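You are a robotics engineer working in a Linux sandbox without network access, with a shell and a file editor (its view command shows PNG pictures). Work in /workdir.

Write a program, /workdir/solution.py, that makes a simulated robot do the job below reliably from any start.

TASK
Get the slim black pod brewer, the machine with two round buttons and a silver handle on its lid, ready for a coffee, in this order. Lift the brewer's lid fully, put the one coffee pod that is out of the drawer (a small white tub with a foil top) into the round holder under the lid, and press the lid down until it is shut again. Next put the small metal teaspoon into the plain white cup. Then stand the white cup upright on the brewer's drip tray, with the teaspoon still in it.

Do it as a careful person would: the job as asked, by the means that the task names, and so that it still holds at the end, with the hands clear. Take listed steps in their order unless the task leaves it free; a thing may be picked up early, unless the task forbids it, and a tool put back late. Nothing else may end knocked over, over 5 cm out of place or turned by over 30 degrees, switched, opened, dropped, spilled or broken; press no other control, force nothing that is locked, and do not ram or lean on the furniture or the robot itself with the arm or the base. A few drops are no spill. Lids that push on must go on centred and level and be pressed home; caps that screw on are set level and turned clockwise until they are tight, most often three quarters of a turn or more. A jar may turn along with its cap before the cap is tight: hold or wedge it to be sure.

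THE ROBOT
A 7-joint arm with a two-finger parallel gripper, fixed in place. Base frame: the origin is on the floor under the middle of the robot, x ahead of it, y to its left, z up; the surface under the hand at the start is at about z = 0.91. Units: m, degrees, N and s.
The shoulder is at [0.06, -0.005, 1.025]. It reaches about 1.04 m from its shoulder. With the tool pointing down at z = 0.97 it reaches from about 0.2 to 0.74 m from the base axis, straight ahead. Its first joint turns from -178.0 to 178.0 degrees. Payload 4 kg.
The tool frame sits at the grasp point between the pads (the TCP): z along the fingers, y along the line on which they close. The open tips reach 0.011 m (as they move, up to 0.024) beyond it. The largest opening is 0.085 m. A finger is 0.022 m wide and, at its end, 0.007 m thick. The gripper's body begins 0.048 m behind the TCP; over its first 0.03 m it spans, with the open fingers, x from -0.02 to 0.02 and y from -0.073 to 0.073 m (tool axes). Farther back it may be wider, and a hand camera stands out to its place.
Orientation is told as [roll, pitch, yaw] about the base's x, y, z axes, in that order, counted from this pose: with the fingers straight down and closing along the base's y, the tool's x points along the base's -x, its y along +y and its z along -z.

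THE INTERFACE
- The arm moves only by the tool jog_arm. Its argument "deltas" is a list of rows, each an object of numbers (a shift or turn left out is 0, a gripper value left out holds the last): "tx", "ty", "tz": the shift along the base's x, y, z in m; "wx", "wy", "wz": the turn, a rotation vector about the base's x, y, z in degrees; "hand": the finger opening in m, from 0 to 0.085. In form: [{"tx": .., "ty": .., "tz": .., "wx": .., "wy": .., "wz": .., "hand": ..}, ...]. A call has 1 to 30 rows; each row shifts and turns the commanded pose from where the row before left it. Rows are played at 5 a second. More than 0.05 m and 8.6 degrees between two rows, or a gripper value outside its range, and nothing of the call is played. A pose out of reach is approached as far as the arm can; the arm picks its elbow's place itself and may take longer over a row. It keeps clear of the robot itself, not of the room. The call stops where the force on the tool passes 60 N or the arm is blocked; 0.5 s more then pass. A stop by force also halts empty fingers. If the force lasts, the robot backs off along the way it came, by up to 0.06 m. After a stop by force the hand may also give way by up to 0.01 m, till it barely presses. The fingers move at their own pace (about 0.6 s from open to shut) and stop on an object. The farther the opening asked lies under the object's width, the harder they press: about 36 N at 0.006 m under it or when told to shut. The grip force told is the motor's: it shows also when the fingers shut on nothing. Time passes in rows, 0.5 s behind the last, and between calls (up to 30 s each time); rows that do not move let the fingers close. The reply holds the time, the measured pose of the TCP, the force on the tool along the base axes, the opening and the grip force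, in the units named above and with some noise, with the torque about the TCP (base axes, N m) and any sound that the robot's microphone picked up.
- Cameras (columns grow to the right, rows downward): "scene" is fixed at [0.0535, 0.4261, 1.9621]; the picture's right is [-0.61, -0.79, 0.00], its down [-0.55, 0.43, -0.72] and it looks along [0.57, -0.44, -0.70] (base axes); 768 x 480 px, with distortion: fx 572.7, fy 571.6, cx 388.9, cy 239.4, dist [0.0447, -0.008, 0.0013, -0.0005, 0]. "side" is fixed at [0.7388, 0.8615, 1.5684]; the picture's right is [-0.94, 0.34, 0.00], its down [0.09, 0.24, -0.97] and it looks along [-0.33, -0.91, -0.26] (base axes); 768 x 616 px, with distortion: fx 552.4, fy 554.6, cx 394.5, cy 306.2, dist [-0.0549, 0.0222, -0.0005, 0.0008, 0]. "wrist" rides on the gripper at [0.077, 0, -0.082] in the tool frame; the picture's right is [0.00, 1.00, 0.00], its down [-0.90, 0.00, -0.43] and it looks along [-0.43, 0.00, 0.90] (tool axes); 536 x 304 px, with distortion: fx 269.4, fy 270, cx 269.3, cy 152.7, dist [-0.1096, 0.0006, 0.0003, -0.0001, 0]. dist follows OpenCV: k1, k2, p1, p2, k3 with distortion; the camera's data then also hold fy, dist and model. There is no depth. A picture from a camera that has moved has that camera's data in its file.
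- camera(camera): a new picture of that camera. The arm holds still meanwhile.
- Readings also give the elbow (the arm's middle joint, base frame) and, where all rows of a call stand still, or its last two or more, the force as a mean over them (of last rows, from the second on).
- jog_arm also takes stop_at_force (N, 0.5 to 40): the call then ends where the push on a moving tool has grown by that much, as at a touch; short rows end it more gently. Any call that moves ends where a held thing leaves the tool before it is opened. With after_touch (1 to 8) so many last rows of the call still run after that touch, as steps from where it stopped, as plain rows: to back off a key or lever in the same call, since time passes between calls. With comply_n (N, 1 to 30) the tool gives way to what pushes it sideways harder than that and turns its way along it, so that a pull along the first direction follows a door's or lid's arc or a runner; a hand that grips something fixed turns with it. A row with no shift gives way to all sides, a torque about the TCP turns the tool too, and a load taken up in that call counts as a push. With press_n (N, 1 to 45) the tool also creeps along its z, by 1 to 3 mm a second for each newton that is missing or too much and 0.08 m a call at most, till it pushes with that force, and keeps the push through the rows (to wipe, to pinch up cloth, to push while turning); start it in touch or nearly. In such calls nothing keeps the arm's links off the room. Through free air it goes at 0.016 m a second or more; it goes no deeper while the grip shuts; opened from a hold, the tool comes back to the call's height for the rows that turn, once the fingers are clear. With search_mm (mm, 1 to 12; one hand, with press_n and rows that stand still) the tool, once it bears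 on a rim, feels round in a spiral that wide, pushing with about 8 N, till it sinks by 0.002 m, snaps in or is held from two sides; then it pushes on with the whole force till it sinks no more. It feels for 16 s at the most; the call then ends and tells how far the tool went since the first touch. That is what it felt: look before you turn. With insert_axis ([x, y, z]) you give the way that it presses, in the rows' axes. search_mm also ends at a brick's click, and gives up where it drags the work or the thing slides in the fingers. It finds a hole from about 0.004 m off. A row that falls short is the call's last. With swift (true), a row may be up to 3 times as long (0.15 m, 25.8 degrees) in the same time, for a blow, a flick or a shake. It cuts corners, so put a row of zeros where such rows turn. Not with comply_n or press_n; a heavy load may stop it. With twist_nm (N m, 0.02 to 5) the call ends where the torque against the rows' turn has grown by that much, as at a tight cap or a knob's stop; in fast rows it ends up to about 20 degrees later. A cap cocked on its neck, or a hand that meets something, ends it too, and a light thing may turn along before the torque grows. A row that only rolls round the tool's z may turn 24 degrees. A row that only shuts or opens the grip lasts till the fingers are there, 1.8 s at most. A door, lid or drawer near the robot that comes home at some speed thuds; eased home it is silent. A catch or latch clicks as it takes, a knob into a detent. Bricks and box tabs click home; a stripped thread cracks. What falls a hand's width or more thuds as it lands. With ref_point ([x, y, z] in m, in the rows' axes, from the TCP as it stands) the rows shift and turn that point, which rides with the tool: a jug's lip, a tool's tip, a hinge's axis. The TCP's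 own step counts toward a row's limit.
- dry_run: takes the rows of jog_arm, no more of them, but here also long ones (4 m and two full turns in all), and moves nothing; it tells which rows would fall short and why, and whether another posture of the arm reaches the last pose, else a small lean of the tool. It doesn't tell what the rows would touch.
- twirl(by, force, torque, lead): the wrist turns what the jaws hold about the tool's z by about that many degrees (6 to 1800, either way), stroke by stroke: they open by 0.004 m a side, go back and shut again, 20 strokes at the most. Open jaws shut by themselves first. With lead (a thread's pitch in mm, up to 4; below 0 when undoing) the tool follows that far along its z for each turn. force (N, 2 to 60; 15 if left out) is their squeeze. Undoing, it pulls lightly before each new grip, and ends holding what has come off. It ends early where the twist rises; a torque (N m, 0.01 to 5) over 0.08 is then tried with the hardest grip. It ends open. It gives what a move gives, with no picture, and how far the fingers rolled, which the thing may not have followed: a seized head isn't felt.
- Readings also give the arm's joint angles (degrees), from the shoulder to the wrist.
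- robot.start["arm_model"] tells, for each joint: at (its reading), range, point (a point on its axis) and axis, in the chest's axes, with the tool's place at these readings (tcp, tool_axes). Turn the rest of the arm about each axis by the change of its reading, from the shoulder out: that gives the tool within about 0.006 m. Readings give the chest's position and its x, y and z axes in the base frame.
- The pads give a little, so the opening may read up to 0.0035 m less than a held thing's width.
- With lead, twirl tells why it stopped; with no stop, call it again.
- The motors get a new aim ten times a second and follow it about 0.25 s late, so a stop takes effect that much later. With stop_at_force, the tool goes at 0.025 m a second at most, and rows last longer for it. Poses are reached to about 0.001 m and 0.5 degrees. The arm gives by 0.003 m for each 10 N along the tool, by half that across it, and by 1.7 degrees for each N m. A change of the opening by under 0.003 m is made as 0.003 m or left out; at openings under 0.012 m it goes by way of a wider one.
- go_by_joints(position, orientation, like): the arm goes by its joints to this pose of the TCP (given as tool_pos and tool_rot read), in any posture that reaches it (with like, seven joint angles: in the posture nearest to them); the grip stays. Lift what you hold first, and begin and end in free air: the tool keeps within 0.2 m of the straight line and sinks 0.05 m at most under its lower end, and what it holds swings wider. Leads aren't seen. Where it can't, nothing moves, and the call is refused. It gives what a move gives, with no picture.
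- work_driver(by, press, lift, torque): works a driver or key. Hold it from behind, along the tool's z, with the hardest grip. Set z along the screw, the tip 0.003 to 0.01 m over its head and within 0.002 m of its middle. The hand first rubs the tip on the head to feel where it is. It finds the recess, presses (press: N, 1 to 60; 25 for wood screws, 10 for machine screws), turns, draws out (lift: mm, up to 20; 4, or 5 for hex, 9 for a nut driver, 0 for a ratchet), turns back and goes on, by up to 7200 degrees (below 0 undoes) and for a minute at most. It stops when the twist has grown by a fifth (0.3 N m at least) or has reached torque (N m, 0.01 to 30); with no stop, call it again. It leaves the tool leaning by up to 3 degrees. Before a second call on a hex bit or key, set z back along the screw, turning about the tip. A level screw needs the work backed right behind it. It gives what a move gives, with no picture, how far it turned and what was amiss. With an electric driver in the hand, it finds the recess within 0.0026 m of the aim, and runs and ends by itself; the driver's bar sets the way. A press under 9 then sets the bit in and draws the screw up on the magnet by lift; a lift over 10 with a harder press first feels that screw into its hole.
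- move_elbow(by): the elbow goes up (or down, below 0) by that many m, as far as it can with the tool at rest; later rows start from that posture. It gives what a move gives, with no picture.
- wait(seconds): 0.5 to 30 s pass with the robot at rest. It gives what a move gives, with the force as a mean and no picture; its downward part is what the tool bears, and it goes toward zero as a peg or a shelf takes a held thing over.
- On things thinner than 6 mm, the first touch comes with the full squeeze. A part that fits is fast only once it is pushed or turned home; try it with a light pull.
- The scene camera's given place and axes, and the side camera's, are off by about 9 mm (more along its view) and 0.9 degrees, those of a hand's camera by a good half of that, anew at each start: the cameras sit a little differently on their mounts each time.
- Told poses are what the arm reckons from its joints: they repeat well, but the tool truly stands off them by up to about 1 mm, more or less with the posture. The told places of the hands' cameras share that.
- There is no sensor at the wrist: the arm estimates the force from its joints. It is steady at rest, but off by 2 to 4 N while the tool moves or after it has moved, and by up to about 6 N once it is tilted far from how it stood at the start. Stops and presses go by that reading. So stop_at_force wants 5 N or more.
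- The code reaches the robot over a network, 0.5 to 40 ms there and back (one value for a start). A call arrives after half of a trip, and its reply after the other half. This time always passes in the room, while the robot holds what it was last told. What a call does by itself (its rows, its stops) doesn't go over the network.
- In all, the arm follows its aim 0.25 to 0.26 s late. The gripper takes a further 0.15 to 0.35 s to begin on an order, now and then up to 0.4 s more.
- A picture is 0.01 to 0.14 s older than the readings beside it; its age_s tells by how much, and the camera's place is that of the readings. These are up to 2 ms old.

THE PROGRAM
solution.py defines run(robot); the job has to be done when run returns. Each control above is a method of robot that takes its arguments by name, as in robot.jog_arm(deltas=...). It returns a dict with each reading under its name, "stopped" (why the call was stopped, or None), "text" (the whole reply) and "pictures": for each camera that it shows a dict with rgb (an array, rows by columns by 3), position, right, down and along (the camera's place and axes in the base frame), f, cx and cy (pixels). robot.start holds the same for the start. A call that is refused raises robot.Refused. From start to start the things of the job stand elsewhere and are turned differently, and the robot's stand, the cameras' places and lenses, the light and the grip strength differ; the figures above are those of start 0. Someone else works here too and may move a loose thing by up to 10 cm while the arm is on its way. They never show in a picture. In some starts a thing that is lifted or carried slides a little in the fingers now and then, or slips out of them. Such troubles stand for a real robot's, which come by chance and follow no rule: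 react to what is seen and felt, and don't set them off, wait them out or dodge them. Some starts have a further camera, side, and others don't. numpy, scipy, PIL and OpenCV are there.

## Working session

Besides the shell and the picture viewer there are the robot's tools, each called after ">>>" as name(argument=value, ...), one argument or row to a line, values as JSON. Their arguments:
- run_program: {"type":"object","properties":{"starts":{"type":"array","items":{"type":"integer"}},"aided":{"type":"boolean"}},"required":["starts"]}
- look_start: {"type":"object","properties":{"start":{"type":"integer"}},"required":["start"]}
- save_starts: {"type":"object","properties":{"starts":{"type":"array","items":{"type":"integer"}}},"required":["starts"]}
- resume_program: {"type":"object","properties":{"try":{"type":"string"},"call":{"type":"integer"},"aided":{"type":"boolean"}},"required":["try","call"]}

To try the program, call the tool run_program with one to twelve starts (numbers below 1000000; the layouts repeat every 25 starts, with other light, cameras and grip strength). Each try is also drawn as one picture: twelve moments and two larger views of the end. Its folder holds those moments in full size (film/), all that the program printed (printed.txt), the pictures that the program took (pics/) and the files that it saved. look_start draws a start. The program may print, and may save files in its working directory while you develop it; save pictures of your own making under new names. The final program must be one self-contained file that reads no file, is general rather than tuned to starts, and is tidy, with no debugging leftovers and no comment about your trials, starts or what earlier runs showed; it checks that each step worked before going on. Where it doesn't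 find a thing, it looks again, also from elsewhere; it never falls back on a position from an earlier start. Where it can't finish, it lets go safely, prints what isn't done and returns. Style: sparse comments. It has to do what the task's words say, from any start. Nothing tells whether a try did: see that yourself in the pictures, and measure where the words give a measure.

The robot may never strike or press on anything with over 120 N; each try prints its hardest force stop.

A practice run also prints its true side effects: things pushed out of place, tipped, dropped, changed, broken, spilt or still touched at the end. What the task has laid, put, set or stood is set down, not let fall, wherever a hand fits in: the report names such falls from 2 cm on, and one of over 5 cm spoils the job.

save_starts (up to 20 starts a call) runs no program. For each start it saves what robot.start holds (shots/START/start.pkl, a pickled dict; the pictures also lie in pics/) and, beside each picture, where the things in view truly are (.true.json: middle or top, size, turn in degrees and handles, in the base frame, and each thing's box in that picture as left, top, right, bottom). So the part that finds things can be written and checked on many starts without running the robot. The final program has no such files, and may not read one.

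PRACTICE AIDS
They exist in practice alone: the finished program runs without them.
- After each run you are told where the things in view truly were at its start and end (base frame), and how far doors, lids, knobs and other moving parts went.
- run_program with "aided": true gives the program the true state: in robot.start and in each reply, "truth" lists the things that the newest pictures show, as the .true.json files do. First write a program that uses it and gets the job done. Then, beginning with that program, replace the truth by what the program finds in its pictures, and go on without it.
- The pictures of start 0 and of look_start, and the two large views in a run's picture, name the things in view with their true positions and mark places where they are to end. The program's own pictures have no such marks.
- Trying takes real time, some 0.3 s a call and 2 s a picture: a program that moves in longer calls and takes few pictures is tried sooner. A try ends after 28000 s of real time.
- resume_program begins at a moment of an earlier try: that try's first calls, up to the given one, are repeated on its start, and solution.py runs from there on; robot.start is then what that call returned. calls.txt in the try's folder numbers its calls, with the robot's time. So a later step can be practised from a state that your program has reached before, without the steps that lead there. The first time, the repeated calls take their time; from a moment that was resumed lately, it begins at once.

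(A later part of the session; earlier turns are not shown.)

```bash
cd /workdir && python - <<'P'
import glob,cv2,numpy as np
ims=[]
for d in sorted(glob.glob('runs/028_*'),key=lambda d:int(d.split('start')[1])):
    im=cv2.imread(d+'/film.png'); h,w=im.shape[:2]
    im=cv2.resize(im[int(h*.6):,w//2:],(400,250),interpolation=cv2.INTER_AREA)
    cv2.putText(im,d.split('start')[1],(4,240),0,.7,(0,0,255),2);ims.append(im)
cv2.imwrite('v/m.png',np.vstack([np.hstack(ims[k:k+4]) for k in range(0,12,4)]))
P
cat runs/028_*/printed.txt | sort | uniq -c; cmp solution.py runs/028_start61111/solution.py && echo "solution.py is the tested file"
```

```text
     12 The brewer is ready.
solution.py is the tested file
```

View /workdir/v/m.png

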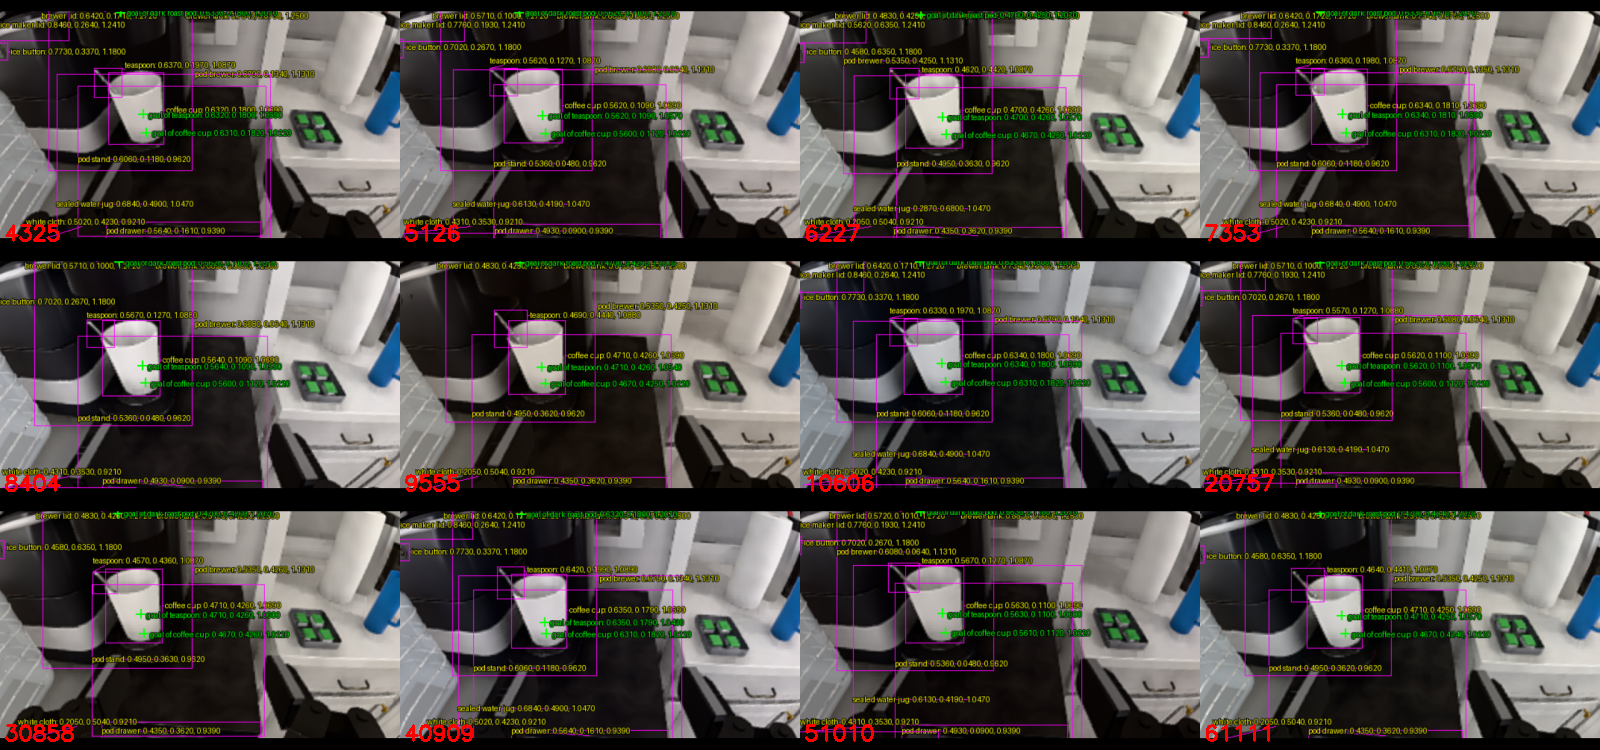

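```bash
cd /workdir && for d in runs/017_*; do echo "== $d"; uniq -c $d/printed.txt | cut -c1-150 | head -8; done
```

```text
== runs/017_start100
      1 The brewer is ready.
== runs/017_start101
      6 find brewer: the hand cannot get in front of it
      1 Not done: find the brewer, lift the lid, put the pod into the holder, shut the lid, put the teaspoon into the cup, stand the cup on the drip t
== runs/017_start102
      1 shut lid: the arm fell short
      1 The brewer is ready.
== runs/017_start103
      5 put spoon: a thing is no longer where it was seen
      1 The brewer is ready.
== runs/017_start104
      1 The brewer is ready.
== runs/017_start105
      1 The brewer is ready.
== runs/017_start106
      6 load pod: the hand cannot get at it
      1 Not done: put the pod into the holder, shut the lid, put the teaspoon into the cup, stand the cup on the drip tray
== runs/017_start107
      1 The brewer is ready.
== runs/017_start108
      1 The brewer is ready.
== runs/017_start109
      1 The brewer is ready.
```

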